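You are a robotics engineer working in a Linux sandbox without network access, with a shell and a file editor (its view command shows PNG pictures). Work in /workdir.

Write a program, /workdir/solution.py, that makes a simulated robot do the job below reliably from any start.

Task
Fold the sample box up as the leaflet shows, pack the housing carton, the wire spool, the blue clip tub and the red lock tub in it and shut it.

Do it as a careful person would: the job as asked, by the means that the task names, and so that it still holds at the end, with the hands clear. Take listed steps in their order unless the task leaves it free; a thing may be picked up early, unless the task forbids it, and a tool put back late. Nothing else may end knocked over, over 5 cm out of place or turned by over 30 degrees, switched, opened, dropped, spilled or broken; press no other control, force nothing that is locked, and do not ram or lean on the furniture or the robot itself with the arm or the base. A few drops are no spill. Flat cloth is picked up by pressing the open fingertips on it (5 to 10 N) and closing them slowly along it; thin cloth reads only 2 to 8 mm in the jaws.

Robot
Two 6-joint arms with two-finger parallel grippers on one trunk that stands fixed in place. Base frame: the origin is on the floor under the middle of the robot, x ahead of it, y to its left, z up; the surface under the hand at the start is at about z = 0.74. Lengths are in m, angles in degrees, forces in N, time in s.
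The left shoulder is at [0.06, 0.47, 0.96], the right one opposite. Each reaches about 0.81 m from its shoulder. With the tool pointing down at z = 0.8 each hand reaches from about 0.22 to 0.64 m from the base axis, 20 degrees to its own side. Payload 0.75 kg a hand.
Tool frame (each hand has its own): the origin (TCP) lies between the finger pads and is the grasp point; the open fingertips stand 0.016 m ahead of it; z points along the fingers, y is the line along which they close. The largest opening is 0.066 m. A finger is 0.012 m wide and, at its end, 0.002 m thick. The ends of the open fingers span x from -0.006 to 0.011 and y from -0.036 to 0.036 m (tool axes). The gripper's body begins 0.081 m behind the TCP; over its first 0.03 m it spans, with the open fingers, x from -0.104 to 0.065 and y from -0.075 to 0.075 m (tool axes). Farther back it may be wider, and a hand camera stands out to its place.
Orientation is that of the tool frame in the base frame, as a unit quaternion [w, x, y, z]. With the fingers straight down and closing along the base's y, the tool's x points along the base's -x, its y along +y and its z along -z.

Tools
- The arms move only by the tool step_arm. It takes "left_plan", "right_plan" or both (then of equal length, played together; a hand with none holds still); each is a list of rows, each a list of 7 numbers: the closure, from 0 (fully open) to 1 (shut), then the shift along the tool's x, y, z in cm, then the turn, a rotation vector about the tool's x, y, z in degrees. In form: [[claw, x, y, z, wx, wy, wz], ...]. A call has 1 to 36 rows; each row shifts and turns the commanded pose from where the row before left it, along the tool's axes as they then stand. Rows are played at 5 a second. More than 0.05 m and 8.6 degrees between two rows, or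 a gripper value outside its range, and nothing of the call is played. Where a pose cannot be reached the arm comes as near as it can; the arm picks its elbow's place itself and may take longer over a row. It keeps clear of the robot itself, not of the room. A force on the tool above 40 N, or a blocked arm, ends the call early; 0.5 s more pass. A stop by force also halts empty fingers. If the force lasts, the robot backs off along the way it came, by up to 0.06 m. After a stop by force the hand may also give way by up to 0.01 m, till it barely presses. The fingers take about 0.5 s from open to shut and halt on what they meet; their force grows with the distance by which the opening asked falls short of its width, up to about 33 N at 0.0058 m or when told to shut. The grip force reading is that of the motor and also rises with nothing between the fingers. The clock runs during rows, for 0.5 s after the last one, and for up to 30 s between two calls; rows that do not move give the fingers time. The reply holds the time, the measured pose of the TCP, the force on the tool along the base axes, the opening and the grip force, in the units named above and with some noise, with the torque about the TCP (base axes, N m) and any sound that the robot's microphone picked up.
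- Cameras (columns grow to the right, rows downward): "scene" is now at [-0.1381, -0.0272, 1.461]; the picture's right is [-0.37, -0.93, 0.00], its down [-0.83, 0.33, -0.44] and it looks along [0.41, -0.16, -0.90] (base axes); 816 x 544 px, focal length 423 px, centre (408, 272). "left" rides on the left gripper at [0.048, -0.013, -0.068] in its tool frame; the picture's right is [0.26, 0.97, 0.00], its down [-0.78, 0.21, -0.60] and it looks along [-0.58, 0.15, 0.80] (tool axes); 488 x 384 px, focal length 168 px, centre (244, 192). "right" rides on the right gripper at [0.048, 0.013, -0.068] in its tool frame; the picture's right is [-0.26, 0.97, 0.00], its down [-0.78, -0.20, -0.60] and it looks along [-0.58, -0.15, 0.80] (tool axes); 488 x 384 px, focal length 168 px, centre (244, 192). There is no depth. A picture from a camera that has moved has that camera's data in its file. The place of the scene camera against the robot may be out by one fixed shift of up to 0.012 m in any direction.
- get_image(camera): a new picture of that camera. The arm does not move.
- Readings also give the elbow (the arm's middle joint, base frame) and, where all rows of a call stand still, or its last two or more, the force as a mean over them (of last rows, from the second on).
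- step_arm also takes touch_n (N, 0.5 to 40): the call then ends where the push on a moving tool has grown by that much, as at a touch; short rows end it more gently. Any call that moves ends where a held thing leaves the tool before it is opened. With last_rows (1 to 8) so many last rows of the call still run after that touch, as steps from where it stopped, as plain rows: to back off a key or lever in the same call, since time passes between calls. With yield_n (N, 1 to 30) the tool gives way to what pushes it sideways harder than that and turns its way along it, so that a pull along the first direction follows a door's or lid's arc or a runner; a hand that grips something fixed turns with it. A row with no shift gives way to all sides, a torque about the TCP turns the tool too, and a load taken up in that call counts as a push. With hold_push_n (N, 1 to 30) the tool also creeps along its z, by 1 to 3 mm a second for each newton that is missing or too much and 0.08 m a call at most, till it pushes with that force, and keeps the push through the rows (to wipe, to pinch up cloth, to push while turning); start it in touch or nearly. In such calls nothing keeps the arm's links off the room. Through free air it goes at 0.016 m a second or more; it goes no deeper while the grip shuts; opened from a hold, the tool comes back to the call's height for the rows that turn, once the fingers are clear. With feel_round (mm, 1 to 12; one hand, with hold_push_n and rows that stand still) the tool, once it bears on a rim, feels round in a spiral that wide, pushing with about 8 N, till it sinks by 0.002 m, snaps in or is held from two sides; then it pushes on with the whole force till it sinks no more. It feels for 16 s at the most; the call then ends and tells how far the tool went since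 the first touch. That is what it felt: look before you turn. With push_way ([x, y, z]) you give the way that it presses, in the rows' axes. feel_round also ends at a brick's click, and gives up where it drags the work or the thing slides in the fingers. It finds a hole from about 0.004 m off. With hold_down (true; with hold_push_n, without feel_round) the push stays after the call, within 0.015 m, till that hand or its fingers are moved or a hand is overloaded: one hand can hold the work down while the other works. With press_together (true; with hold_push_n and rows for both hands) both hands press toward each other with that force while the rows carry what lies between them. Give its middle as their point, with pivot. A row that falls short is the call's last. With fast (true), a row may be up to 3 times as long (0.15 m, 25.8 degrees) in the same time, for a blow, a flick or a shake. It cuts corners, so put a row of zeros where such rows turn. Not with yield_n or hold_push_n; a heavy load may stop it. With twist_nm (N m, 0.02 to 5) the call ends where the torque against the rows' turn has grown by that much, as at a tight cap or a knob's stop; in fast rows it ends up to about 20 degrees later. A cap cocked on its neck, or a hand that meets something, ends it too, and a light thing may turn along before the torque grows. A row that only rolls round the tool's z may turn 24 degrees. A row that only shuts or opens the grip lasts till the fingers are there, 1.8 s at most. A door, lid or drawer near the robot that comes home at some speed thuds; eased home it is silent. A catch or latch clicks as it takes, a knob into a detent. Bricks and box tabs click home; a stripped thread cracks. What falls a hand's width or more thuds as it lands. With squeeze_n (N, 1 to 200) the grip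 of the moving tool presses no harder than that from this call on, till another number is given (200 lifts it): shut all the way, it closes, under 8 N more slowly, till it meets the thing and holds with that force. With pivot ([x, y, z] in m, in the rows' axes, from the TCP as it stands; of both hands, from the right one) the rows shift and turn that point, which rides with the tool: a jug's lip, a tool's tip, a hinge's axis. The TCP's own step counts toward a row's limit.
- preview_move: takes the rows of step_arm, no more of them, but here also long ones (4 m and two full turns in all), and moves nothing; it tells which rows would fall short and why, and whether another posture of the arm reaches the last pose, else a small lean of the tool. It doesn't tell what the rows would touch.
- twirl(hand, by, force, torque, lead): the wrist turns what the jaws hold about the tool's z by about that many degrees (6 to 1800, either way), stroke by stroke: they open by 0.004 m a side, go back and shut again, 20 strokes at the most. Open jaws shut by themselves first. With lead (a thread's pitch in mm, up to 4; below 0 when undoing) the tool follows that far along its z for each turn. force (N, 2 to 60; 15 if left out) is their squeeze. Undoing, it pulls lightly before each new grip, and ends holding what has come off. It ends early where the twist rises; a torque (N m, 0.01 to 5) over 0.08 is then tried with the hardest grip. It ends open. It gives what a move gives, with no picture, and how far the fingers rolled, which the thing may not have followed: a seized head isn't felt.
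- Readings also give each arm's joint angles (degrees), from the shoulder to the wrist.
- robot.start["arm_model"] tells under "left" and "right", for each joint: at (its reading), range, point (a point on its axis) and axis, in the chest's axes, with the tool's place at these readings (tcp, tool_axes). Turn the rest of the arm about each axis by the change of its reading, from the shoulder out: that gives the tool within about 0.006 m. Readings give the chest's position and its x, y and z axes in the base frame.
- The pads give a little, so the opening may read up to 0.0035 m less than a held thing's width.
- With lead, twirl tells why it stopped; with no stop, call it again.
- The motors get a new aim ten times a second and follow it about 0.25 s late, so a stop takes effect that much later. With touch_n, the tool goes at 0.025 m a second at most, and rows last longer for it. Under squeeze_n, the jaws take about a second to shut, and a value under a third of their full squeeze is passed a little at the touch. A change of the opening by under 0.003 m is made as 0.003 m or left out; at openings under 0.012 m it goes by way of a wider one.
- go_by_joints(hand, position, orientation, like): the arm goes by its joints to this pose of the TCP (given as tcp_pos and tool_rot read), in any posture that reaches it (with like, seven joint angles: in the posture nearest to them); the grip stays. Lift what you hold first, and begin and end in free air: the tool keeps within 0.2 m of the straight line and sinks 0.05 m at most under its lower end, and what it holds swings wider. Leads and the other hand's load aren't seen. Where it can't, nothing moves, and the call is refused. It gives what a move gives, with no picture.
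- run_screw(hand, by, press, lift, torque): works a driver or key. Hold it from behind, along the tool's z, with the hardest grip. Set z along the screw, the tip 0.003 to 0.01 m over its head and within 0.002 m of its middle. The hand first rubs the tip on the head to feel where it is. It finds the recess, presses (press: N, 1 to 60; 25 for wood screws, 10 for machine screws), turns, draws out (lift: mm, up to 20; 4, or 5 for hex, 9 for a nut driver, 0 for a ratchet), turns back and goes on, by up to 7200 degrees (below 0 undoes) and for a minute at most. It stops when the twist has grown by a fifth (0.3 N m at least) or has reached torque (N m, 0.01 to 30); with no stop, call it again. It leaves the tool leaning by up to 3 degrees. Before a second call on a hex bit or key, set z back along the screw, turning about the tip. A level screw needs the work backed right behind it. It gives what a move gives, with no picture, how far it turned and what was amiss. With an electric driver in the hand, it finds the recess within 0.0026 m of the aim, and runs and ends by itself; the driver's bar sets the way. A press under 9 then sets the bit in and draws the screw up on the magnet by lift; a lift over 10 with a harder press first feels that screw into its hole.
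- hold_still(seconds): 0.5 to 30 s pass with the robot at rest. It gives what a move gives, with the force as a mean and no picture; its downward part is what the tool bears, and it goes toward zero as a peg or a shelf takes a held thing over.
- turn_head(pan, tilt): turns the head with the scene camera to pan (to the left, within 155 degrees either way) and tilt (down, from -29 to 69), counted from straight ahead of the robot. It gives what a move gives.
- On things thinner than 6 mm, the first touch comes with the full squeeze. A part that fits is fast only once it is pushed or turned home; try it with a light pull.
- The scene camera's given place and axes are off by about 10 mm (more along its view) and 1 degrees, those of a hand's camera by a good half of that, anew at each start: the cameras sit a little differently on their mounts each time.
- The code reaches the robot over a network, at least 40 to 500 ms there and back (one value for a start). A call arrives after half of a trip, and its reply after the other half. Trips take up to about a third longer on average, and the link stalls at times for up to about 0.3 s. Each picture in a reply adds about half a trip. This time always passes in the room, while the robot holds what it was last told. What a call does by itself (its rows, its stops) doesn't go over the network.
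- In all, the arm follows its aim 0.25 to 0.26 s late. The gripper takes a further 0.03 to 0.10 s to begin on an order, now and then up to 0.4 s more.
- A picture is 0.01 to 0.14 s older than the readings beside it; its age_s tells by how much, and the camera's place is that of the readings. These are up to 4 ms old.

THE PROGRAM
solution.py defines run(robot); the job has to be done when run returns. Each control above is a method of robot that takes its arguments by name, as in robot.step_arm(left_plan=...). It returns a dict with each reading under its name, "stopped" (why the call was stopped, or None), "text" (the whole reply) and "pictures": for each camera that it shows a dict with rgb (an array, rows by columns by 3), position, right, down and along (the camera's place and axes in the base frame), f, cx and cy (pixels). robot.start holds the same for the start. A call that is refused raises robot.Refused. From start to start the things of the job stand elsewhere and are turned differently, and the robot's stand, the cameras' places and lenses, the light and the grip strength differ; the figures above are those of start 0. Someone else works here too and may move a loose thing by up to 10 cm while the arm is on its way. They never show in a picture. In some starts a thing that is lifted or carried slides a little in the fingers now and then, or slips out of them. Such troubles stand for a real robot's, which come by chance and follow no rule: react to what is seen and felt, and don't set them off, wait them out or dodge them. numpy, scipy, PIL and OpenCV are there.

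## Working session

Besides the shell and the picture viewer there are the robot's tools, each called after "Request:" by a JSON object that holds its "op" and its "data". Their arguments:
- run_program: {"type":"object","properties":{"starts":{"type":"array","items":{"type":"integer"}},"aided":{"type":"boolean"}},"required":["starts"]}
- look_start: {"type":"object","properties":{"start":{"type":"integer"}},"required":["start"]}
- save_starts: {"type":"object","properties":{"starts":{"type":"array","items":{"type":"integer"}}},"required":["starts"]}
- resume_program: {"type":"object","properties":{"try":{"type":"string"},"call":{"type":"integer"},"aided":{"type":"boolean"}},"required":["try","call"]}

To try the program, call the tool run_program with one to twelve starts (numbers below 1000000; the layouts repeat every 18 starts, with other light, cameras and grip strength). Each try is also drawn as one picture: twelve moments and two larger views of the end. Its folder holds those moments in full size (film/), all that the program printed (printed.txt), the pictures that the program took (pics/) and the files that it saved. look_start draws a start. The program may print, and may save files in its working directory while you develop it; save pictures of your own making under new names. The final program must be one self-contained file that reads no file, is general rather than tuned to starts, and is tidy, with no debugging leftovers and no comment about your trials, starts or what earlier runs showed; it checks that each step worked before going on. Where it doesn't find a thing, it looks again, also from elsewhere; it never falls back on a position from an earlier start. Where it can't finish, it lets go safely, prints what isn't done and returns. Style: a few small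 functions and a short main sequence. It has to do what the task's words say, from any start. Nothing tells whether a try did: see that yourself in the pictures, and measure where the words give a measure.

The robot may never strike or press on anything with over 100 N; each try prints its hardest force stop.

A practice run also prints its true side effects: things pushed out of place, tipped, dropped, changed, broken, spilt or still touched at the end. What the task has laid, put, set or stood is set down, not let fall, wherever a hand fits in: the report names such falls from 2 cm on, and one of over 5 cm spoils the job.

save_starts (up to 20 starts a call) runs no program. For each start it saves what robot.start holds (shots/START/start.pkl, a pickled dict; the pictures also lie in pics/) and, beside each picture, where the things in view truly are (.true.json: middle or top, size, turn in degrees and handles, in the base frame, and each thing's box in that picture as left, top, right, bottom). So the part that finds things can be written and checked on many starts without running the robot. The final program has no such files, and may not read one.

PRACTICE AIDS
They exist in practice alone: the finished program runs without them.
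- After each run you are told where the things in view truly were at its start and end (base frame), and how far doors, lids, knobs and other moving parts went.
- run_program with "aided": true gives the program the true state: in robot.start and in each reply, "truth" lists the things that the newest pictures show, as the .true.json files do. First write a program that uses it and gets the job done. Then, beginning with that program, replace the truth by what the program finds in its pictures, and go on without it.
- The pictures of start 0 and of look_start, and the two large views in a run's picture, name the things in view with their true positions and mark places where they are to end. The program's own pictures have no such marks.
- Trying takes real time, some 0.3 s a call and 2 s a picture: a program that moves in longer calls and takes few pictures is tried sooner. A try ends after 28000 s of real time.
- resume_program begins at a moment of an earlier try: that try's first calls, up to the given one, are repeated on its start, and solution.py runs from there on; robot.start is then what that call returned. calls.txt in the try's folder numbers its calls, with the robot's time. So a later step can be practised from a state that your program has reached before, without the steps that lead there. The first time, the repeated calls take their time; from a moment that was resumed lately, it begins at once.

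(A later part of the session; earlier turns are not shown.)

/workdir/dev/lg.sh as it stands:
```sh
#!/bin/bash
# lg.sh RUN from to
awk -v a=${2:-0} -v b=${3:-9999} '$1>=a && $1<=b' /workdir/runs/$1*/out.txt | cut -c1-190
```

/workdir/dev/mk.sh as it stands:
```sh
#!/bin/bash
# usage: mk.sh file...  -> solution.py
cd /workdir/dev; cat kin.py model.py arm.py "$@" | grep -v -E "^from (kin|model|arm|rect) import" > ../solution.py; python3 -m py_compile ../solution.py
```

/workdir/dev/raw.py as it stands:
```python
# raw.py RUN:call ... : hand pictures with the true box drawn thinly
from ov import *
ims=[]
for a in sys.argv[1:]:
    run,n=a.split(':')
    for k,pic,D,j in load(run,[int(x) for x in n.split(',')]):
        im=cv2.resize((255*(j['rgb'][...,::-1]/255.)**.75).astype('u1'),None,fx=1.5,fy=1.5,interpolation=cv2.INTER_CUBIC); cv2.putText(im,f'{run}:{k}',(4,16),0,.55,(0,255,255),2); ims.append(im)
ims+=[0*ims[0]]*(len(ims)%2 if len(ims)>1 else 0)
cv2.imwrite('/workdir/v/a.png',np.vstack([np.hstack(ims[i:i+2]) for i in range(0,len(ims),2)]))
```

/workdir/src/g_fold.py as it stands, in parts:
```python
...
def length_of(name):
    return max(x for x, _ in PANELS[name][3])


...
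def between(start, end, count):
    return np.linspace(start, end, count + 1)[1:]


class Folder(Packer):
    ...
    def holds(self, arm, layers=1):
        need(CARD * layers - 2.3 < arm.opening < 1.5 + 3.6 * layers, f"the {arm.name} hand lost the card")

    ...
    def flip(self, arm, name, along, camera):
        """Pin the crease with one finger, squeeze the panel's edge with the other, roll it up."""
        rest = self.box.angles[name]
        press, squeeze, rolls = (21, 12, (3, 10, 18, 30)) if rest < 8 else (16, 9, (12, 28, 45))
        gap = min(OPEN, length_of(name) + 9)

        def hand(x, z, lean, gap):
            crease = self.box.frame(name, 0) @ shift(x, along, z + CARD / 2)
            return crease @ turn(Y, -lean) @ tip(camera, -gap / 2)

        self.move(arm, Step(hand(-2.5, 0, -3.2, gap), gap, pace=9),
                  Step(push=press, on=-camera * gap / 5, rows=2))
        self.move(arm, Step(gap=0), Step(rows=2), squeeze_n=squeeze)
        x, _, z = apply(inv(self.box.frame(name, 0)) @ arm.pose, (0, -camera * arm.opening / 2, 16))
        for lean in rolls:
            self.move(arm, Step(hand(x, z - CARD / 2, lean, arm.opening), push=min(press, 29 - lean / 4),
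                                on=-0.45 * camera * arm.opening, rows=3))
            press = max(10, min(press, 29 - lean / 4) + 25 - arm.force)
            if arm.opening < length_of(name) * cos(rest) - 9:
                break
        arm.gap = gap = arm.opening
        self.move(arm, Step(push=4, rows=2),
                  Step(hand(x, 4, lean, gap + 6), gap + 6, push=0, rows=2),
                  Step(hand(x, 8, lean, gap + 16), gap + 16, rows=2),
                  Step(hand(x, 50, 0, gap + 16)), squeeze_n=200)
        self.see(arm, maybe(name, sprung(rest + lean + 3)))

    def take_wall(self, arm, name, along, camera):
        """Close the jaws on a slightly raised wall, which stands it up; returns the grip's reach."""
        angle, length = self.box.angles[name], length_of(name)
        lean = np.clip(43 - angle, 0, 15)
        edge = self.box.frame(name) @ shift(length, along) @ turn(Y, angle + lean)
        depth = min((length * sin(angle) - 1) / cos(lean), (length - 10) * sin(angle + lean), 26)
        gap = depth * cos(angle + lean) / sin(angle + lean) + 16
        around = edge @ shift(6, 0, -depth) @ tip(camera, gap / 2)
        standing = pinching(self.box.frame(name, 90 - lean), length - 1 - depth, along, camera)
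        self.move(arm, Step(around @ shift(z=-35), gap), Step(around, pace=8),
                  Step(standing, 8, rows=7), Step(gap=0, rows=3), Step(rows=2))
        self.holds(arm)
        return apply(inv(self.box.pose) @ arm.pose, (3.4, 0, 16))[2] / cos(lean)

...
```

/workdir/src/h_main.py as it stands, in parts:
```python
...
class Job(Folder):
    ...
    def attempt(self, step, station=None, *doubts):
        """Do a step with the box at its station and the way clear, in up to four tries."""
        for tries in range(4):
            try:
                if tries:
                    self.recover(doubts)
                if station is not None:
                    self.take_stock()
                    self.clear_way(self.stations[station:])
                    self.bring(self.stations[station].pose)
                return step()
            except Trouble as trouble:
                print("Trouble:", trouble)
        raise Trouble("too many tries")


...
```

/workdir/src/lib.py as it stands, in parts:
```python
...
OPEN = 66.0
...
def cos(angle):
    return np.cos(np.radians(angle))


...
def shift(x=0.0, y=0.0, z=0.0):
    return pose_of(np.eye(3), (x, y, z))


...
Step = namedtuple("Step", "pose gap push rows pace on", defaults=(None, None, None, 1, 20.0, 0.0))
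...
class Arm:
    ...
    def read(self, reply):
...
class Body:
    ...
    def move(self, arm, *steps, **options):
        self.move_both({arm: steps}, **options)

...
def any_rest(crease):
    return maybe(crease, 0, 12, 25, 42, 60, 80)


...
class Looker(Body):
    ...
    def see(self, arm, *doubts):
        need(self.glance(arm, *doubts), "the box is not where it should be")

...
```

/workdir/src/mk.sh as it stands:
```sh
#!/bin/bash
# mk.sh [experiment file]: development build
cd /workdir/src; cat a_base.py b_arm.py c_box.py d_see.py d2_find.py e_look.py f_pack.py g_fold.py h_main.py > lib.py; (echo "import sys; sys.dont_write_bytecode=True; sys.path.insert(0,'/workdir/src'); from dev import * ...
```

```bash
cd /workdir/src; python3 - <<'E'
def sub(f,a,b,n=1):
    s=open(f).read(); assert s.count(a)>=1,(f,a); open(f,'w').write(s.replace(a,b) if n==0 else s.replace(a,b,n))
sub('g_fold.py','''        self.move(arm, Step(around @ shift(z=-35), gap), Step(around, pace=8),
                  Step(standing, 8, rows=7), Step(gap=0, rows=3), Step(rows=2))
        self.holds(arm)
''','''        self.move(arm, Step(around @ shift(z=-35), gap), Step(around, pace=8))
        self.move(arm, Step(gap=0), Step(standing, rows=3), Step(rows=3))
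        self.holds(arm)
''')
E
cat > /tmp/x.py <<'E'
def run(robot):
    s=Dev(robot,resume='062_start4' if robot.start['time']>200 else '062_start0'); left,right=s.arms
    name,along,camera=("near side",45,1) if robot.start['time']>200 else ("far side",-55,-1)
    s.see(right,any_rest(name))
    try: print(s.take_wall(right,name,along,camera))
    except Trouble as t: print(t)
    s.out.close(); print(open('out.txt').read())
E
bash mk.sh /tmp/x.py
```

```text
(no output)
```

Request:
{"op": "resume_program", "data": {"try": "062_start4", "call": 102, "aided": true}}

```text
start 4: the program ran to its end; ended at 236 s after 3 calls; force stops 0; side effects: sample box right side is still touched; picture: runs/064_start4/film.png
truly, at the start (base frame, m): sample box middle [0.421, -0.126, 0.741], turned 159.0 degrees; housing carton middle [0.322, 0.191, 0.751], turned 9.0 degrees; sample box inside top [0.42, -0.128, 0.743], turned 159.0 degrees; wire spool middle [0.37, 0.294, 0.751], turned -61.0 degrees; blue clip tub middle [0.543, 0.116, 0.751], turned 141.0 degrees; red lock tub middle [0.508, 0.218, 0.751], turned 77.0 degrees; sample box right side middle [0.318, -0.086, 0.741], turned to 0.0 degrees (shut 90.0, open 0.0); sample box right front ear middle [0.358, 0.014, 0.741], turned to -0.0 degrees (shut 90.0, open 0.0); sample box front wall middle [0.459, -0.028, 0.741], turned to -0.0 degrees (shut 90.0, open 0.0); sample box right back ear middle [0.28, -0.184, 0.741], turned to 0.0 degrees (shut 90.0, open 0.0); sample box wall top middle [0.469, -0.003, 0.741], turned to -0.0 degrees (shut 90.0, open 0.0); sample box back wall middle [0.383, -0.224, 0.741], turned to -0.0 degrees (shut 90.0, open 0.0); sample box inner wall middle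 [0.479, 0.021, 0.741], turned to 0.0 degrees (shut 90.0, open 0.0); sample box left side middle [0.524, -0.167, 0.741], turned to 0.0 degrees (shut 90.0, open 0.0); sample box left front ear middle [0.563, -0.067, 0.741], turned to -0.0 degrees (shut 90.0, open 0.0); sample box right lid wing middle [0.252, -0.284, 0.741], turned to 0.0 degrees (shut 90.0, open 0.0)
truly, at the end (base frame, m): sample box middle [0.394, -0.088, 0.745], turned 178.0 degrees; housing carton middle [0.316, 0.257, 0.751], turned -40.0 degrees; sample box inside top [0.394, -0.09, 0.746], turned 178.0 degrees; wire spool middle [0.37, 0.294, 0.751], turned -61.0 degrees; blue clip tub middle [0.543, 0.116, 0.751], turned 141.0 degrees; red lock tub middle [0.508, 0.218, 0.751], turned 77.0 degrees; sample box right side middle [0.301, -0.085, 0.769], turned to 72.4 degrees (shut 90.0, open 0.0); sample box right back ear middle [0.298, -0.19, 0.77], turned to 0.2 degrees (shut 90.0, open 0.0); sample box back wall middle [0.391, -0.193, 0.745], turned to -0.7 degrees (shut 90.0, open 0.0); sample box right front ear middle [0.305, 0.022, 0.768], turned to 0.3 degrees (shut 90.0, open 0.0); sample box right lid wing middle [0.288, -0.293, 0.747], turned to 0.3 degrees (shut 90.0, open 0.0); sample box front wall middle [0.397, 0.017, 0.744], turned to 0.6 degrees (shut 90.0, open 0.0); sample box left side middle [0.486, -0.091, 0.765], turned to 79.2 degrees (shut 90.0, open 0.0); sample box lid middle [0.388, -0.293, 0.745], turned to -0.0 degrees (shut 90.0, open 0.0); sample box left back ear middle [0.483, -0.195, 0.766], turned to -1.0 degrees (shut 90.0, open 0.0); sample box wall top middle [0.398, 0.044, 0.744], turned to -0.0 degrees (shut 90.0, open 0.0)
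truly, parts that move: sample box right side turns from 90 (shut) to 0 (open) degrees: 0 at the start, 0 to 72.4 on the way, 72.4 at the end; sample box right front ear turns from 90 (shut) to 0 (open) degrees: -0 at the start, -0 to 0.3 on the way, 0.3 at the end; sample box front wall turns from 90 (shut) to 0 (open) degrees: -0 at the start, -0 to 0.6 on the way, 0.6 at the end; sample box right back ear turns from 90 (shut) to 0 (open) degrees: 0 at the start, 0 to 0.2 on the way, 0.2 at the end; sample box wall top turns from 90 (shut) to 0 (open) degrees: -0 at the start, -0 to -0 on the way, -0 at the end; sample box back wall turns from 90 (shut) to 0 (open) degrees: -0 at the start, -0.8 to 0.4 on the way, -0.7 at the end; sample box inner wall turns from 90 (shut) to 0 (open) degrees: 0 at the start, 0 to 0 on the way, 0 at the end; sample box left side turns from 90 (shut) to 0 (open) degrees: 0 at the start, 0 to 135 on the way, 79.2 at the end
24.742986371943946
102 resumed at 230.4 230.4
103 fit r s0.92 -1.6,1.4,-0.8 0.0,0.2,-0.5
104 take_wal r -112,-42,4 e 0,1,-0 g39/0 F13 fs=79 ns=28 @=395,-86,-1 hc@=316,257,0 ws@=370,294,0 bct@=543,116,0 rlt@=508,218,0
105 take_wal r -93,-42,23 e 0,0,-1 g2/33 F8 ns=72 @=394,-88,-2(2, 2)
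```

Request:
{"op": "resume_program", "data": {"try": "062_start0", "call": 97, "aided": true}}

```text
start 0: the program ran to its end; ended at 194 s after 3 calls; force stops 0; side effects: sample box left side is still touched; picture: runs/065_start0/film.png
truly, at the start (base frame, m): sample box middle [0.339, -0.216, 0.741], turned -167.0 degrees; housing carton middle [0.286, 0.046, 0.751], turned -101.0 degrees; sample box inside top [0.34, -0.218, 0.743], turned -167.0 degrees; wire spool middle [0.492, 0.062, 0.751], turned -16.0 degrees; blue clip tub middle [0.525, -0.127, 0.751], turned 113.0 degrees; red lock tub middle [0.368, 0.114, 0.751], turned 20.0 degrees; sample box inner wall middle [0.304, -0.062, 0.741], turned to 0.0 degrees (shut 90.0, open 0.0); sample box wall top middle [0.31, -0.088, 0.741], turned to -0.0 degrees (shut 90.0, open 0.0); sample box left front ear middle [0.423, -0.087, 0.741], turned to -0.0 degrees (shut 90.0, open 0.0); sample box front wall middle [0.316, -0.114, 0.741], turned to -0.0 degrees (shut 90.0, open 0.0); black test lead middle [0.348, 0.229, 0.743]; black lead plug middle [0.467, 0.206, 0.746], turned -90.0 degrees; sample box right side middle [0.232, -0.241, 0.741], turned to 0.0 degrees (shut 90.0, open 0.0); sample box right front ear middle [0.208, -0.136, 0.741], turned to -0.0 degrees (shut 90.0, open 0.0); sample box left side middle [0.447, -0.192, 0.741], turned to 0.0 degrees (shut 90.0, open 0.0); sample box back wall middle [0.363, -0.319, 0.741], turned to -0.0 degrees (shut 90.0, open 0.0)
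truly, at the end (base frame, m): sample box middle [0.336, -0.209, 0.746], turned -175.0 degrees; housing carton middle [0.552, 0.115, 0.751], turned -36.0 degrees; sample box inside top [0.336, -0.211, 0.748], turned -175.0 degrees; wire spool middle [0.518, 0.055, 0.751], turned -15.0 degrees; blue clip tub middle [0.548, -0.006, 0.751], turned 121.0 degrees; red lock tub middle [0.482, 0.145, 0.751], turned 32.0 degrees; sample box left side middle [0.428, -0.201, 0.773], turned to 72.8 degrees (shut 90.0, open 0.0); sample box left back ear middle [0.437, -0.305, 0.773], turned to 0.5 degrees (shut 90.0, open 0.0); sample box back wall middle [0.345, -0.314, 0.747], turned to -0.2 degrees (shut 90.0, open 0.0); sample box left front ear middle [0.418, -0.094, 0.772], turned to 0.4 degrees (shut 90.0, open 0.0); sample box left lid wing middle [0.454, -0.408, 0.751], turned to 1.1 degrees (shut 90.0, open 0.0); sample box lid middle [0.354, -0.413, 0.747], turned to -0.1 degrees (shut 90.0, open 0.0); sample box front wall middle [0.326, -0.104, 0.746], turned to 0.4 degrees (shut 90.0, open 0.0); sample box wall top middle [0.324, -0.077, 0.746], turned to 0.1 degrees (shut 90.0, open 0.0); sample box right side middle [0.226, -0.219, 0.742], turned to 1.2 degrees (shut 90.0, open 0.0); sample box right back ear middle [0.235, -0.323, 0.743], turned to 0.2 degrees (shut 90.0, open 0.0)
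truly, parts that move: sample box inner wall turns from 90 (shut) to 0 (open) degrees: 0 at the start, 0 to 0 on the way, 0 at the end; sample box wall top turns from 90 (shut) to 0 (open) degrees: -0 at the start, -0 to 0.1 on the way, 0.1 at the end; sample box left front ear turns from 90 (shut) to 0 (open) degrees: -0 at the start, -0 to 0.5 on the way, 0.4 at the end; sample box front wall turns from 90 (shut) to 0 (open) degrees: -0 at the start, -0 to 0.8 on the way, 0.4 at the end; sample box right side turns from 90 (shut) to 0 (open) degrees: 0 at the start, 0 to 1.2 on the way, 1.2 at the end; sample box right front ear turns from 90 (shut) to 0 (open) degrees: -0 at the start, -0 to -0 on the way, -0 at the end; sample box left side turns from 90 (shut) to 0 (open) degrees: 0 at the start, 0 to 72.8 on the way, 72.8 at the end; sample box back wall turns from 90 (shut) to 0 (open) degrees: -0 at the start, -1.4 to 3.1 on the way, -0.2 at the end
18.134960564776225
97 resumed at 188.6 188.6
98 fit r s0.88 -2.6,2.9,1.1 0.2,0.2,0.5
99 take_wal r 104,-52,3 e -1,-1,-2 g41/0 F9 fs=31 @=335,-209,6 hc@=552,115,0 ws@=518,55,0 bct@=548,-6,0 rlt@=482,145,0
100 take_wal r 86,-51,18 e -3,-1,-4 g2/31 F17 fs=73 @=336,-209,5(4, 2)
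```

```bash
cd /workdir; bash dev/lg.sh 062_start0 28 86 | grep -v "let_go"; echo; bash dev/lg.sh 062_start11 30 42
```

```text
29 fit l s0.89 -3.4,2.3,0.3 0.0,-0.1,0.4
31 fingers s0.81 0.7,0.9,0.6,-0.3,-0.1,0.2
31 fingers s0.86 -0.0,0.9,-1.9,0.2,-0.1,-0.1
31 left [-0.8 -0.5  0.5  2.3  1.6 -1. ] [ 1.8  0.1 -4.4  0.5  0.  -0.1]
31 right [-0.1 -0.2  0.6  1.1 -0.3  0.3] [-3.1 -0.8  0.8  0.5  0.3  0.3]
31 ===== 1 find the parts 49
32 fit scene s0.97 -3.1,3.4,0.6 0.1,-0.2,0.6
33 stations 335,-213 398,-160 338,-30
33 ===== 2 fold up the far side 49
34 fit scene s0.97 -3.2,3.4,0.7 0.2,-0.2,0.6
34 pick l rlt 360,116 -> 475,145
36 pick l 96,319,71 e 1,1,0 g66/0 F7 
37 part rlt s0.93 -5.0,1.5 
38 pick l 99,319,5 e 1,1,-1 g66/0 F6 
39 pick l 98,319,4 e 0,1,-1 g41/33 F7 rlt@=369,115,0
39 lean 0,0
40 move_par l 213,324,26 e -1,3,-5 g41/33 F7 rlt@=480,147,21 tilt1
41 move_par l 214,322,5 e 1,1,1 g41/32 F9 rlt@=482,145,0 tilt1
42 move_par l 213,323,84 e -1,2,-2 g66/0 F9 rlt@=482,145,0
42 pick l hc 280,46 -> 545,115
44 pick l 2,269,71 e -0,0,0 g66/0 F6 
45 part hc s0.93 -5.5,0.5 y-1
46 pick l 2,269,6 e 0,0,0 g66/0 F6 
47 pick l 2,270,5 e -1,1,-0 g36/32 F7 hc@=284,47,0
47 lean 0,12
48 move_par l 273,281,23 e -2,5,-7 g36/33 F17 hc@=546,119,11 tilt2
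49 move_par l 278,276,12 e 3,0,7 g36/33 F22 hc@=551,116,0
50 move_par l 275,279,84 e -0,3,-1 g66/0 F8 hc@=552,115,0
50 pick l ws 484,66 -> 515,55
52 pick l 206,243,70 e 1,1,-1 g66/0 F8 
53 part ws s0.77 -3.0,1.0 
54 pick l 210,239,3 e 1,1,-2 g66/0 F8 
55 pick l 210,239,3 e 1,1,-3 g42/33 F10 ws@=494,64,0
55 lean 0,12
56 move_par l 230,227,25 e -3,2,-5 g42/33 F10 ws@=516,56,22 tilt1
57 move_par l 232,225,3 e -1,1,-1 g42/33 F11 ws@=518,55,0
58 move_par l 232,224,89 e 0,-0,4 g66/0 F12 
59 pick r bct 518,-123 -> 545,-5
61 pick r 195,50,72 e 0,-0,1 g66/0 F6 
62 part bct s0.94 -4.5,2.5 
63 pick r 198,48,6 e 1,-0,1 g66/0 F15 
64 pick r 199,49,7 e 2,0,1 g42/34 F15 bct@=526,-127,1
64 lean 0,30
65 move_par r 246,160,28 e -3,1,-2 g42/33 F21 bct@=546,-9,22 tilt1
66 move_par r 248,162,7 e -0,2,2 g42/33 F23 bct@=548,-6,0 tilt1
67 move_par r 247,161,88 e -1,2,2 g66/0 F13 bct@=548,-6,0
70 fold_sid r 109,-52,45 e -0,-2,0 g66/0 F6 
71 fit r s0.91 -1.8,2.4,-0.0 0.1,0.0,0.5
72 flip r 110,-52,-1 e -1,-1,-1 g55/0 F27 
73 flip r 107,-51,-1 e -0,-1,-1 g48/9 F29 @=343,-216,13
74 flip r 106,-51,2 e -0,-0,1 g48/10 F19 fs=7
75 flip r 106,-51,5 e -3,-1,0 g48/10 F24 fs=14 @=341,-215,12
76 flip r 105,-52,8 e -5,-2,0 g47/10 F22 fs=21 @=339,-215,12
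77 flip r 104,-52,12 e -3,-1,0 r 1,1,-2 g44/9 F13 fs=32
78 flip r 118,-51,51 e -1,-0,-1 g60/0 F16 fs=10 @=337,-215,12
79 fit r s0.92 -1.8,2.6,0.8 0.2,0.1,0.4
80 flip r 111,-51,-1 e 0,1,-1 g56/0 F20 
81 flip r 106,-50,-1 e 0,1,-1 g47/6 F23 @=342,-215,12
82 flip r 106,-50,5 e -2,0,0 g46/7 F15 fs=26 @=340,-214,11
83 flip r 104,-49,12 e -4,-1,1 r 1,1,-2 g44/5 F13 fs=42 @=339,-215,10
84 flip r 101,-48,17 e -3,-0,1 r 2,2,-2 g43/7 F27 fs=56 @=338,-215,10
85 flip r 77,-47,50 e -0,-1,-2 g59/0 F15 fs=25 @=378,-209,10(122, 56)
86 fit r s0.45 -43.9,7.7,0.0 0.0,0.0,0.7 fs=8/25

31 fingers s0.78 1.5,0.4,1.0,-0.3,-0.1,0.2
31 fingers s0.77 0.5,1.0,-0.7,0.3,-0.1,-0.0
31 left [ 1.   1.  -1.2  0.  -3.2  2.7] [ 7.7 -4.4 -6.  -0.5  1.  -0.1]
31 right [ 0.4  0.4 -0.2 -4.8  1.1 -1.4] [-5.6 -6.4  4.  -0.  -0.2  0.2]
31 ===== 1 find the parts 59
32 fit scene s0.96 2.5,-5.9,1.7 -0.5,-0.1,-1.1
33 stations 379,-279 398,-160 338,-30
33 ===== 2 fold up the far side 59
34 fit scene s0.96 2.4,-5.6,1.7 -0.5,-0.2,-1.2
34 pick l ws 318,136 -> 470,150
36 pick l -264,320,71 e -0,1,0 g66/0 F6 
37 part ws s0.75 8.5,-6.0 
38 pick l -266,317,5 e -1,0,-0 g66/0 F5 ws@=254,177,0
39 pick l -267,317,4 e -2,0,-2 g0/15 F6 
39 TROUBLE the hand missed the wire spool pick<pick<move_part<clear_way
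39 LET GO
40 release l -265,317,64 e -0,-0,-1 g60/0 F9 
41 let_go l -266,318,133 e -1,1,-2 g60/0 F8 
```

```bash
cd /workdir/dev; python3 raw.py 062_start0:79,86
```

```text
(no output)
```

View /workdir/v/a.png

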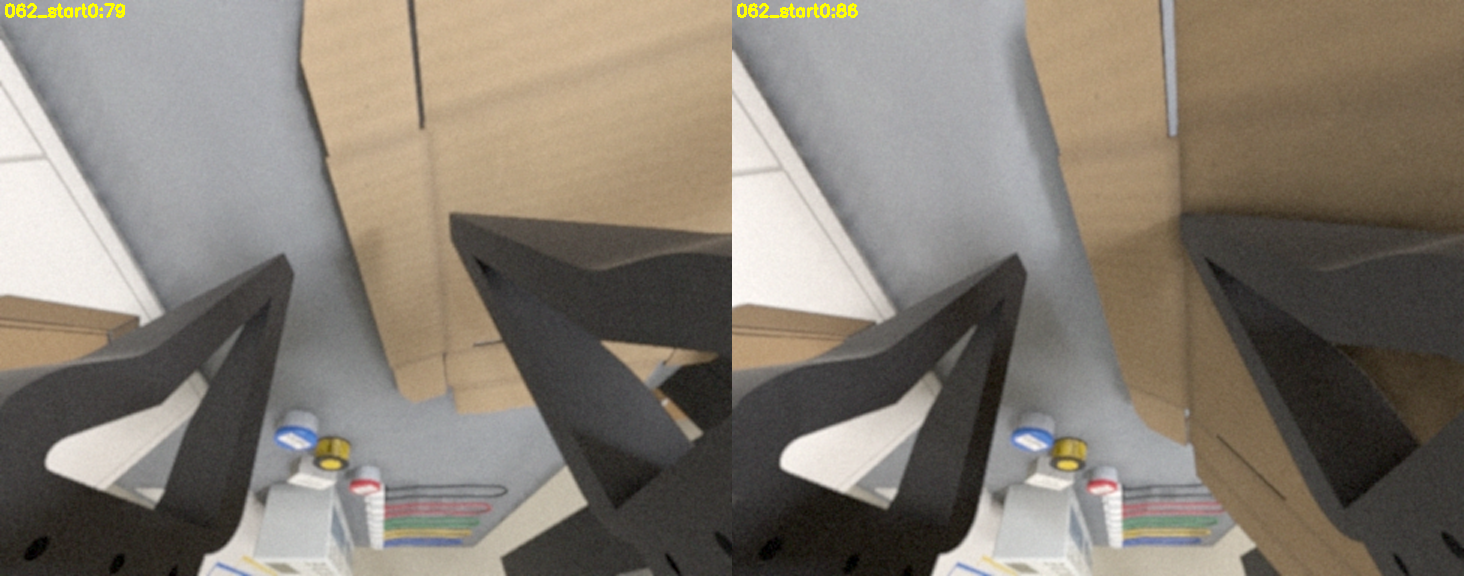

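```bash
cd /workdir; grep -h " flip r .* g[3-6][0-9]/0 " runs/0[4-6]*/out.txt | awk '{split($4,a,","); if (a[3]>40) print}' | wc -l; grep " flip r .*(" runs/0[4-6]*/out.txt | cut -c1-150; echo; for r in 062_start11 062_start2; do grep " flip r\| fit r" runs/$r/out.txt | awk '$1>50' | cut -c1-110; done
```

```text
62
runs/045_start17/out.txt:85 flip r -113,-50,0 e 0,0,0 g58/0 F18  right hand out of reach, approached as far as the arm can: row 8 (row 
runs/045_start17/out.txt:97 flip r -114,-52,0 e 0,0,0 g56/0 F18  right hand out of reach, approached as far as the arm can: row 8 (row 
runs/045_start17/out.txt:109 flip r -114,-51,0 e 0,0,0 g58/0 F17  right hand out of reach, approached as far as the arm can: row 7 (row 
runs/048_start17/out.txt:85 flip r -113,-51,0 e 0,0,0 g57/0 F17 fs=80 @=375,-75,-0 hc@=526,156,0 ws@=642,203,0 bct@=407,202,0 rlt@=302,339,0 right han
runs/062_start0/out.txt:85 flip r 77,-47,50 e -0,-1,-2 g59/0 F15 fs=25 @=378,-209,10(122, 56)
runs/062_start0/out.txt:87 flip r 118,-48,-1 e 2,-1,-1 g56/0 F20 fs=11 back=3 @=333,-212,8(16, 11)
runs/062_start0/out.txt:88 flip r 114,-49,-1 e 0,-0,-1 g48/5 F23 @=335,-210,8(14, 10)
runs/062_start0/out.txt:89 flip r 107,-47,4 e -6,-1,-1 g35/0 F13 @=336,-210,7(12, 8)
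runs/062_start11/out.txt:148 flip r -76,-51,49 e -2,-1,-2 g59/0 F14 ns=26 back=-2 lid=-2 @=348,-152,0(120, 57)
runs/062_start11/out.txt:150 flip r -120,-50,-0 e -2,-2,-0 g56/0 F22 ns=12 back=2 lid=0 @=400,-152,1(10, 7)
runs/062_start11/out.txt:151 flip r -115,-51,-1 e -5,-1,-0 g50/7 F26 @=392,-151,1(16, 11)
runs/062_start11/out.txt:152 flip r -106,-51,4 e 7,-3,-2 g32/1 F15 @=390,-150,2(16, 11)

75 fit r s0.93 4.8,-7.2,-0.5 0.1,0.2,-0.4
76 flip r 115,-64,-2 e -1,-2,-1 g55/0 F26 @=380,-274,-31
77 flip r 111,-66,-2 e -1,-1,-1 g50/12 F28 @=382,-275,-30
78 flip r 111,-65,1 e -0,-1,1 g49/12 F17 fs=7
79 flip r 112,-64,4 e -1,-2,0 g49/11 F20 fs=14 @=381,-275,-31
80 flip r 91,-65,0 e -12,-7,-6 r -1,2,-1 g0/17 F6 fs=3 @=389,-282,-32
81 flip r 87,-60,48 e -1,-1,-2 g16/0 F9 
82 fit r s0.54 4.0,-6.3,-0.3 -0.1,-0.1,-0.4
83 flip r 114,-63,-3 e -1,-1,-3 g58/2 F25 
84 flip r 111,-64,-3 e -3,-1,-3 g51/12 F28 @=390,-283,-31
85 flip r 110,-64,1 e -0,-1,1 g51/11 F17 fs=10
86 flip r 111,-63,4 e -1,-2,1 g50/11 F20 fs=18 @=389,-283,-32
87 flip r 113,-63,7 e -4,-4,1 g44/11 F15 fs=22 @=385,-280,-33
88 flip r 111,-63,11 e -1,-4,1 r 1,1,-2 g44/12 F27 fs=33
89 flip r 124,-61,50 e 1,-0,-1 g60/0 F12 fs=10 @=385,-279,-33
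90 fit r s0.92 4.5,-7.6,-0.2 0.1,0.2,-1.0
91 flip r 115,-66,-2 e -1,-2,-2 g57/0 F23 
92 flip r 112,-66,-2 e -2,-2,-2 g49/8 F21 @=386,-281,-33
93 flip r 111,-65,5 e -1,-2,1 g48/8 F15 fs=27
94 flip r 109,-63,10 e -2,-3,0 r 1,1,-2 g46/7 F20 fs=42 @=386,-280,-35
95 flip r 106,-63,15 e -1,-2,0 r 2,2,-3 g44/8 F27 fs=57 @=385,-279,-35
96 flip r 122,-62,51 e -0,0,-0 g60/0 F13 fs=25 @=381,-279,-33
97 fit r s0.93 4.5,-7.5,-0.1 0.1,0.2,-0.7
98 flip r 116,-65,-2 e -0,-1,-2 g56/0 F23 
99 flip r 108,-65,-2 e -2,-0,-2 g43/8 F23 @=384,-282,-32
100 flip r 109,-65,4 e -1,-1,1 g38/8 F13 fs=42 @=383,-281,-33
101 flip r 107,-65,9 e -1,-2,1 r 1,1,-2 g38/8 F26 fs=58 @=383,-280,-34
102 flip r 103,-63,13 e -2,-2,1 r 1,2,-2 g37/8 F31 fs=75 @=382,-280,-34
103 flip r 120,-62,50 e 0,0,-1 g53/0 F12 fs=36 @=381,-279,-34
104 fit r s0.92 4.9,-7.6,0.2 0.1,0.2,-0.6
111 fit r s0.90 4.3,-5.4,0.6 0.1,-0.0,-1.2
116 fit r s0.88 4.4,-6.0,-0.1 0.1,0.0,-1.3
122 fit r s0.90 4.6,-7.5,-0.0 0.1,0.1,-0.6
129 fit r s0.86 1.9,-9.5,0.9 0.2,0.2,-1.0
134 fit r s0.93 1.8,-5.8,-0.4 0.2,0.2,-0.9
135 flip r -113,-51,-0 e -3,-2,-0 g56/0 F30 @=395,-151,1
136 flip r -108,-52,-0 e -2,-2,-0 g46/12 F23 @=391,-151,1
137 flip r -108,-52,2 e 0,-2,-0 g46/12 F22 ns=7
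138 flip r -107,-52,4 e 0,-2,-0 g46/12 F25 ns=13
139 flip r -106,-52,7 e 1,-3,-1 r -1,-2,1 g46/11 F34 ns=20
140 flip r -105,-53,12 e 1,-3,-0 r -1,-2,2 g45/10 F30 ns=32 @=392,-151,1
141 flip r -118,-49,50 e -1,-0,-2 g61/0 F12 ns=11 @=393,-151,1
142 fit r s0.92 1.9,-4.9,-0.2 0.3,0.2,-0.3
143 flip r -112,-51,-0 e -2,-2,-0 g57/0 F28 
144 flip r -108,-51,-0 e -3,-2,-0 g46/8 F23 @=387,-150,2
145 flip r -107,-51,5 e 0,-2,-0 g45/8 F23 ns=26
146 flip r -105,-51,11 e 1,-3,-1 r -1,-2,1 g45/8 F33 ns=40
147 flip r -100,-52,17 e 1,-3,0 r -0,-1,2 g43/8 F30 ns=58
148 flip r -76,-51,49 e -2,-1,-2 g59/0 F14 ns=26 back=-2 lid=-2 @=348,-152,0(120, 57)
149 fit r s0.42 50.5,-5.1,-0.0 -0.0,0.0,0.1 ns=10/26
150 flip r -120,-50,-0 e -2,-2,-0 g56/0 F22 ns=12 back=2 lid=0 @=400,-152,1(10, 7)
151 flip r -115,-51,-1 e -5,-1,-0 g50/7 F26 @=392,-151,1(16, 11)
152 flip r -106,-51,4 e 7,-3,-2 g32/1 F15 @=390,-150,2(16, 11)
153 flip r -116,-50,49 e -0,-1,-2 g48/0 F12 ns=20 back=0 @=392,-148,3
154 fit r s0.91 2.5,-3.2,-0.3 0.2,0.1,-0.6
155 flip r -112,-49,-0 e -2,-2,-0 g56/0 F23 
156 flip r -105,-50,-1 e -1,-3,-0 g42/8 F23 @=386,-148,3
157 flip r -105,-50,5 e 0,-3,-0 g42/8 F24 ns=36
158 flip r -104,-49,10 e 1,-3,0 r -1,-2,2 g41/8 F33 ns=51 @=387,-148,4
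159 flip r -100,-50,15 e 0,-4,0 r -1,-2,2 g40/7 F31 ns=68
160 flip r -113,-49,50 e -1,-1,-2 g56/0 F12 ns=32 @=386,-147,3
161 fit r s0.90 2.8,-5.3,0.0 0.3,0.1,-0.3
78 fit r s0.92 2.9,8.8,0.1 -0.1,-0.0,0.6
79 flip r 115,-47,-1 e -1,-2,-1 g57/0 F30 
80 flip r 112,-47,-0 e 1,-2,-1 g50/10 F30 @=503,-329,-41
81 flip r 112,-47,2 e -0,-2,0 g50/10 F17 fs=7
82 flip r 111,-49,5 e -2,-3,-0 g49/10 F22 fs=13 @=503,-328,-41
83 flip r 111,-49,8 e -4,-4,-0 r 1,2,-2 g49/10 F21 fs=20 @=502,-326,-42
84 flip r 90,-48,2 e -17,-4,-11 r 2,4,-4 g0/0 F6 fs=4 @=507,-330,-43
85 flip r 93,-45,51 e 0,-1,-1 g16/0 F14 @=507,-331,-43
86 fit r s0.54 2.5,8.6,-0.1 -0.1,-0.0,0.7
87 flip r 113,-46,-0 e -2,-1,-0 g56/0 F30 
88 flip r 112,-46,-1 e 1,-1,-1 g50/10 F28 @=510,-333,-43
89 flip r 112,-46,2 e -1,-1,0 g49/9 F18 fs=11
90 flip r 111,-47,5 e -1,-2,-0 g49/10 F23 fs=17
91 flip r 110,-47,8 e -4,-3,-0 r 1,2,-2 g49/10 F22 fs=25 @=510,-330,-45
92 flip r 111,-46,12 e -6,-3,-1 r 3,3,-4 g44/9 F17 fs=34 @=508,-327,-46
93 flip r 125,-47,49 e -1,-1,-3 g60/0 F16 fs=13 @=508,-325,-45
94 fit r s0.88 2.4,8.6,0.0 -0.1,-0.0,0.1
95 flip r 114,-48,-0 e -1,-1,-1 g56/0 F22 
96 flip r 109,-48,-1 e -1,-1,-1 g49/6 F22 @=511,-328,-45
97 flip r 110,-46,6 e -1,-2,0 g47/6 F19 fs=29 @=510,-327,-46
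98 flip r 109,-46,11 e -6,-4,-1 r 2,3,-3 g45/7 F21 fs=43 @=510,-322,-49
99 flip r 105,-46,17 e -4,-4,0 r 3,3,-3 g43/6 F29 fs=60
100 flip r 123,-42,51 e -1,-1,-1 g59/0 F15 fs=28 @=509,-321,-49
101 fit r s0.90 2.1,9.0,0.1 0.0,-0.0,0.7
108 fit r s0.76 6.2,2.7,0.5 -0.1,0.1,0.8
113 fit r s0.91 5.6,3.8,-1.1 -0.1,0.2,0.6
114 flip r -107,-45,-2 e -1,-2,-1 g56/2 F31 
115 flip r -103,-44,-1 e 2,-2,-0 g46/10 F23 @=404,-165,-1
116 flip r -103,-44,1 e -0,-2,-0 g46/10 F27 ns=7
117 flip r -103,-44,4 e -0,-1,-0 g46/10 F27 ns=14
118 flip r -102,-43,7 e 0,-1,-0 g46/10 F27 ns=21
119 flip r -99,-43,12 e 0,-1,-0 g45/10 F30 ns=32
120 flip r -112,-43,50 e -1,-1,-1 g61/0 F13 ns=12 @=405,-165,-1
121 fit r s0.90 5.4,4.1,-1.3 -0.1,0.2,0.6
122 flip r -108,-43,-1 e -2,-1,-1 g58/1 F23 
123 flip r -102,-43,-1 e 1,-1,-0 g45/6 F21 @=402,-165,-1
124 flip r -102,-43,5 e 0,-1,0 g44/9 F27 ns=27
125 flip r -100,-43,11 e -0,-1,0 g44/7 F29 ns=42
126 flip r -95,-42,16 e 1,-0,1 g43/9 F29 ns=59
127 flip r -109,-42,48 e -1,1,-3 g59/0 F12 ns=28 @=401,-165,-1
128 fit r s0.90 5.4,4.1,-1.4 0.0,0.3,0.9
135 fit r s0.95 4.1,3.6,0.4 -0.0,0.1,0.4
140 fit r s0.91 4.8,4.2,-0.9 -0.2,0.2,0.3
147 fit r s0.96 4.2,3.4,0.2 -0.1,0.1,0.8
161 fit r s0.76 5.4,3.2,0.1 -0.0,0.0,1.0
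169 fit r s0.90 5.7,4.3,-1.0 -0.2,0.2,0.8
```

```bash
cd /workdir/src; python3 - <<'E'
def sub(f,a,b,n=1):
    s=open(f).read(); assert s.count(a)>=1,(f,a); open(f,'w').write(s.replace(a,b) if n==0 else s.replace(a,b,n))
g='g_fold.py'
sub(g,'''        press, squeeze, rolls = (21, 12, (3, 10, 18, 30)) if rest < 8 else (16, 9, (12, 28, 45))
        gap = min(OPEN, length_of(name) + 9)
''','''        press, squeeze, inset, rolls = ((21, 12, 2.5, (3, 10, 18, 30)) if rest < 8 else
                                        (16, 9, 7, between(-3, min(45, 62 - rest), 3)))
        gap = length_of(name) + inset + 6.5
''')
sub(g,'Step(hand(-2.5, 0, -3.2, gap), gap, pace=9)','Step(hand(-inset, 0, -3.2, gap), gap, pace=9)')
sub(g,'''            if arm.opening < length_of(name) * cos(rest) - 9:''','''            if arm.opening < length_of(name) * cos(rest) + inset - 12:''')
sub(g,'''        arm.gap = gap = arm.opening
        self.move(arm, Step(push=4, rows=2),
                  Step(hand(x, 4, lean, gap + 6), gap + 6, push=0, rows=2),
                  Step(hand(x, 8, lean, gap + 16), gap + 16, rows=2),
                  Step(hand(x, 50, 0, gap + 16)), squeeze_n=200)
''','''        arm.gap, gap = arm.opening, min(OPEN, arm.opening + 16)
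        self.move(arm, Step(push=4, rows=2),
                  Step(hand(x, 0, lean, gap - 10) @ shift(z=-5), gap - 10, push=0, rows=2),
                  Step(hand(x, 0, lean, gap) @ shift(z=-14), gap, rows=2),
                  Step(hand(x, 50, 0, gap)), squeeze_n=200)
''')
sub(g,'''        self.move(arm, Step(gap=0), Step(standing, rows=3), Step(rows=3))
''','''        self.move(arm, Step(gap=0), Step(standing, rows=3), Step(push=7, rows=3))
''')
sub('h_main.py','for tries in range(4):','for tries in range(6):')
sub('h_main.py','in up to four tries','in up to six tries')
E
bash mk.sh; echo "def run(robot): Dev(robot).go(tries=5)" > /tmp/x.py; bash mk.sh /tmp/x.py
```

```text
(no output)
```

Request:
{"op": "run_program", "data": {"starts": [11,0], "aided": true}}

```text
start 11: the program ran to its end; ended at 893 s after 389 calls; force stops 1, the hardest at 40 N; side effects: sample box front is still touched; sample box inner is still touched; sample box right dust is still touched; picture: runs/066_start11/film.png
truly, at the start (base frame, m): sample box middle [0.38, -0.273, 0.741], turned 149.0 degrees; housing carton middle [0.543, 0.16, 0.751], turned 7.0 degrees; sample box inside top [0.379, -0.275, 0.743], turned 149.0 degrees; wire spool middle [0.308, 0.141, 0.751], turned -15.0 degrees; blue clip tub middle [0.362, 0.002, 0.751], turned 57.0 degrees; red lock tub middle [0.276, -0.046, 0.751], turned -47.0 degrees; sample box right front ear middle [0.34, -0.125, 0.741], turned to -0.0 degrees (shut 90.0, open 0.0); sample box right side middle [0.285, -0.217, 0.741], turned to 0.0 degrees (shut 90.0, open 0.0); sample box front wall middle [0.434, -0.183, 0.741], turned to -0.0 degrees (shut 90.0, open 0.0); sample box inner wall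 middle [0.461, -0.137, 0.741], turned to 0.0 degrees (shut 90.0, open 0.0); sample box wall top middle [0.448, -0.16, 0.741], turned to -0.0 degrees (shut 90.0, open 0.0); black lead plug middle [0.417, 0.256, 0.746], turned -90.0 degrees; sample box back wall middle [0.327, -0.364, 0.741], turned to -0.0 degrees (shut 90.0, open 0.0); sample box right back ear middle [0.232, -0.308, 0.741], turned to 0.0 degrees (shut 90.0, open 0.0); sample box left side middle [0.475, -0.329, 0.741], turned to 0.0 degrees (shut 90.0, open 0.0); black test lead middle [0.298, 0.279, 0.743]
truly, at the end (base frame, m): sample box middle [0.347, -0.02, 0.741], turned -169.0 degrees; housing carton middle [0.543, 0.16, 0.751], turned 7.0 degrees; sample box inside top [0.347, -0.021, 0.743], turned -169.0 degrees; wire spool middle [0.461, 0.159, 0.751], turned -1.0 degrees; blue clip tub middle [0.574, 0.089, 0.751], turned 78.0 degrees; red lock tub middle [0.498, 0.089, 0.751], turned -21.0 degrees; sample box inner wall middle [0.333, 0.054, 0.766], turned to 93.3 degrees (shut 90.0, open 0.0); sample box front wall middle [0.332, 0.06, 0.765], turned to 90.0 degrees (shut 90.0, open 0.0); sample box wall top middle [0.332, 0.057, 0.789], turned to 87.3 degrees (shut 90.0, open 0.0); sample box right lid wing middle [0.284, -0.222, 0.807], turned to -1.5 degrees (shut 90.0, open 0.0); sample box right side middle [0.262, -0.036, 0.765], turned to 89.1 degrees (shut 90.0, open 0.0); sample box left side middle [0.432, -0.003, 0.765], turned to 89.1 degrees (shut 90.0, open 0.0); sample box lid flap middle [0.396, -0.272, 0.867], turned to -7.0 degrees (shut 90.0, open 0.0); sample box lid middle [0.382, -0.201, 0.805], turned to 26.6 degrees (shut 90.0, open 0.0); sample box right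 back ear middle [0.303, -0.11, 0.765], turned to 85.1 degrees (shut 90.0, open 0.0); sample box left back ear middle [0.422, -0.088, 0.765], turned to 84.6 degrees (shut 90.0, open 0.0)
truly, parts that move: sample box right front ear turns from 90 (shut) to 0 (open) degrees: -0 at the start, -0.4 to 145.5 on the way, 89.6 at the end; sample box right side turns from 90 (shut) to 0 (open) degrees: 0 at the start, -0.1 to 133.7 on the way, 89.1 at the end; sample box front wall turns from 90 (shut) to 0 (open) degrees: -0 at the start, -0.3 to 94.6 on the way, 90 at the end; sample box inner wall turns from 90 (shut) to 0 (open) degrees: 0 at the start, 0 to 108.6 on the way, 93.3 at the end; sample box wall top turns from 90 (shut) to 0 (open) degrees: -0 at the start, -0.3 to 97.5 on the way, 87.3 at the end; sample box back wall turns from 90 (shut) to 0 (open) degrees: -0 at the start, -3.4 to 17.7 on the way, 16.2 at the end; sample box right back ear turns from 90 (shut) to 0 (open) degrees: 0 at the start, -0.7 to 145.7 on the way, 85.1 at the end; sample box left side turns from 90 (shut) to 0 (open) degrees: 0 at the start, 0 to 135.8 on the way, 89.1 at the end
243 fold and lock the front wall : stopped in row 17 (left hand): the force on the tool passed its limit at 40 N (the readings are from after the stop); the commanded pose is now the measured one
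280 fold the back wall, the wings and the flap : the right hand cannot reach [ 440. -221.  886.]
319 fold the back wall, the wings and the flap : the right hand cannot reach [ 266. -226.  890.]
354 fold the back wall, the wings and the flap : the right hand cannot reach [ 266. -221.  890.]
389 fold the back wall, the wings and the flap : the right hand cannot reach [ 265. -220.  890.]
failed 8 enough

start 0: the program ran to its end; ended at 277 s after 138 calls; force stops 0; side effects: clip tub is still touched; picture: runs/066_start0/film.png
truly, at the start (base frame, m): sample box middle [0.339, -0.216, 0.741], turned -167.0 degrees; housing carton middle [0.286, 0.046, 0.751], turned -101.0 degrees; sample box inside top [0.34, -0.218, 0.743], turned -167.0 degrees; wire spool middle [0.492, 0.062, 0.751], turned -16.0 degrees; blue clip tub middle [0.525, -0.127, 0.751], turned 113.0 degrees; red lock tub middle [0.368, 0.114, 0.751], turned 20.0 degrees; sample box inner wall middle [0.304, -0.062, 0.741], turned to 0.0 degrees (shut 90.0, open 0.0); sample box wall top middle [0.31, -0.088, 0.741], turned to -0.0 degrees (shut 90.0, open 0.0); sample box left front ear middle [0.423, -0.087, 0.741], turned to -0.0 degrees (shut 90.0, open 0.0); sample box front wall middle [0.316, -0.114, 0.741], turned to -0.0 degrees (shut 90.0, open 0.0); black test lead middle [0.348, 0.229, 0.743]; black lead plug middle [0.467, 0.206, 0.746], turned -90.0 degrees; sample box right side middle [0.232, -0.241, 0.741], turned to 0.0 degrees (shut 90.0, open 0.0); sample box right front ear middle [0.208, -0.136, 0.741], turned to -0.0 degrees (shut 90.0, open 0.0); sample box left side middle [0.447, -0.192, 0.741], turned to 0.0 degrees (shut 90.0, open 0.0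); sample box back wall middle [0.363, -0.319, 0.741], turned to -0.0 degrees (shut 90.0, open 0.0)
truly, at the end (base frame, m): sample box middle [0.339, -0.216, 0.741], turned -167.0 degrees; housing carton middle [0.55, 0.111, 0.751], turned -37.0 degrees; sample box inside top [0.34, -0.218, 0.743], turned -167.0 degrees; wire spool middle [0.535, 0.036, 0.751], turned -14.0 degrees; blue clip tub middle [0.615, 0.129, 0.786], turned 160.0 degrees; red lock tub middle [0.479, 0.147, 0.751], turned 32.0 degrees; black lead plug middle [0.467, 0.206, 0.746], turned -90.0 degrees; black lead plug middle [0.467, 0.252, 0.746], turned -90.0 degrees; red lead plug middle [0.467, 0.304, 0.746], turned -90.0 degrees; red lead plug middle [0.467, 0.35, 0.746], turned -90.0 degrees; black test lead middle [0.348, 0.229, 0.743]; sample box left front ear middle [0.423, -0.087, 0.741], turned to -0.0 degrees (shut 90.0, open 0.0); green lead plug middle [0.467, 0.402, 0.746], turned -90.0 degrees; wiring chart middle [0.771, 0.425, 0.873], turned -90.0 degrees; red test lead middle [0.348, 0.327, 0.743]; sample box right lid wing middle [0.288, -0.442, 0.741], turned to 0.0 degrees (shut 90.0, open 0.0)
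truly, parts that move: sample box inner wall turns from 90 (shut) to 0 (open) degrees: 0 at the start, 0 to 0 on the way, 0 at the end; sample box wall top turns from 90 (shut) to 0 (open) degrees: -0 at the start, -0 to -0 on the way, -0 at the end; sample box left front ear turns from 90 (shut) to 0 (open) degrees: -0 at the start, -0 to -0 on the way, -0 at the end; sample box front wall turns from 90 (shut) to 0 (open) degrees: -0 at the start, -0 to -0 on the way, -0 at the end; sample box right side turns from 90 (shut) to 0 (open) degrees: 0 at the start, 0 to 0 on the way, 0 at the end; sample box right front ear turns from 90 (shut) to 0 (open) degrees: -0 at the start, -0 to -0 on the way, -0 at the end; sample box left side turns from 90 (shut) to 0 (open) degrees: 0 at the start, 0 to 0 on the way, 0 at the end; sample box back wall turns from 90 (shut) to 0 (open) degrees: -0 at the start, -0 to -0 on the way, -0 at the end
74 fold up the far side : the blue clip tub did not get there
90 fold up the far side : the blue clip tub did not get there
106 fold up the far side : the blue clip tub did not get there
122 fold up the far side : the blue clip tub did not get there
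138 fold up the far side : the blue clip tub did not get there
failed 2 enough
```

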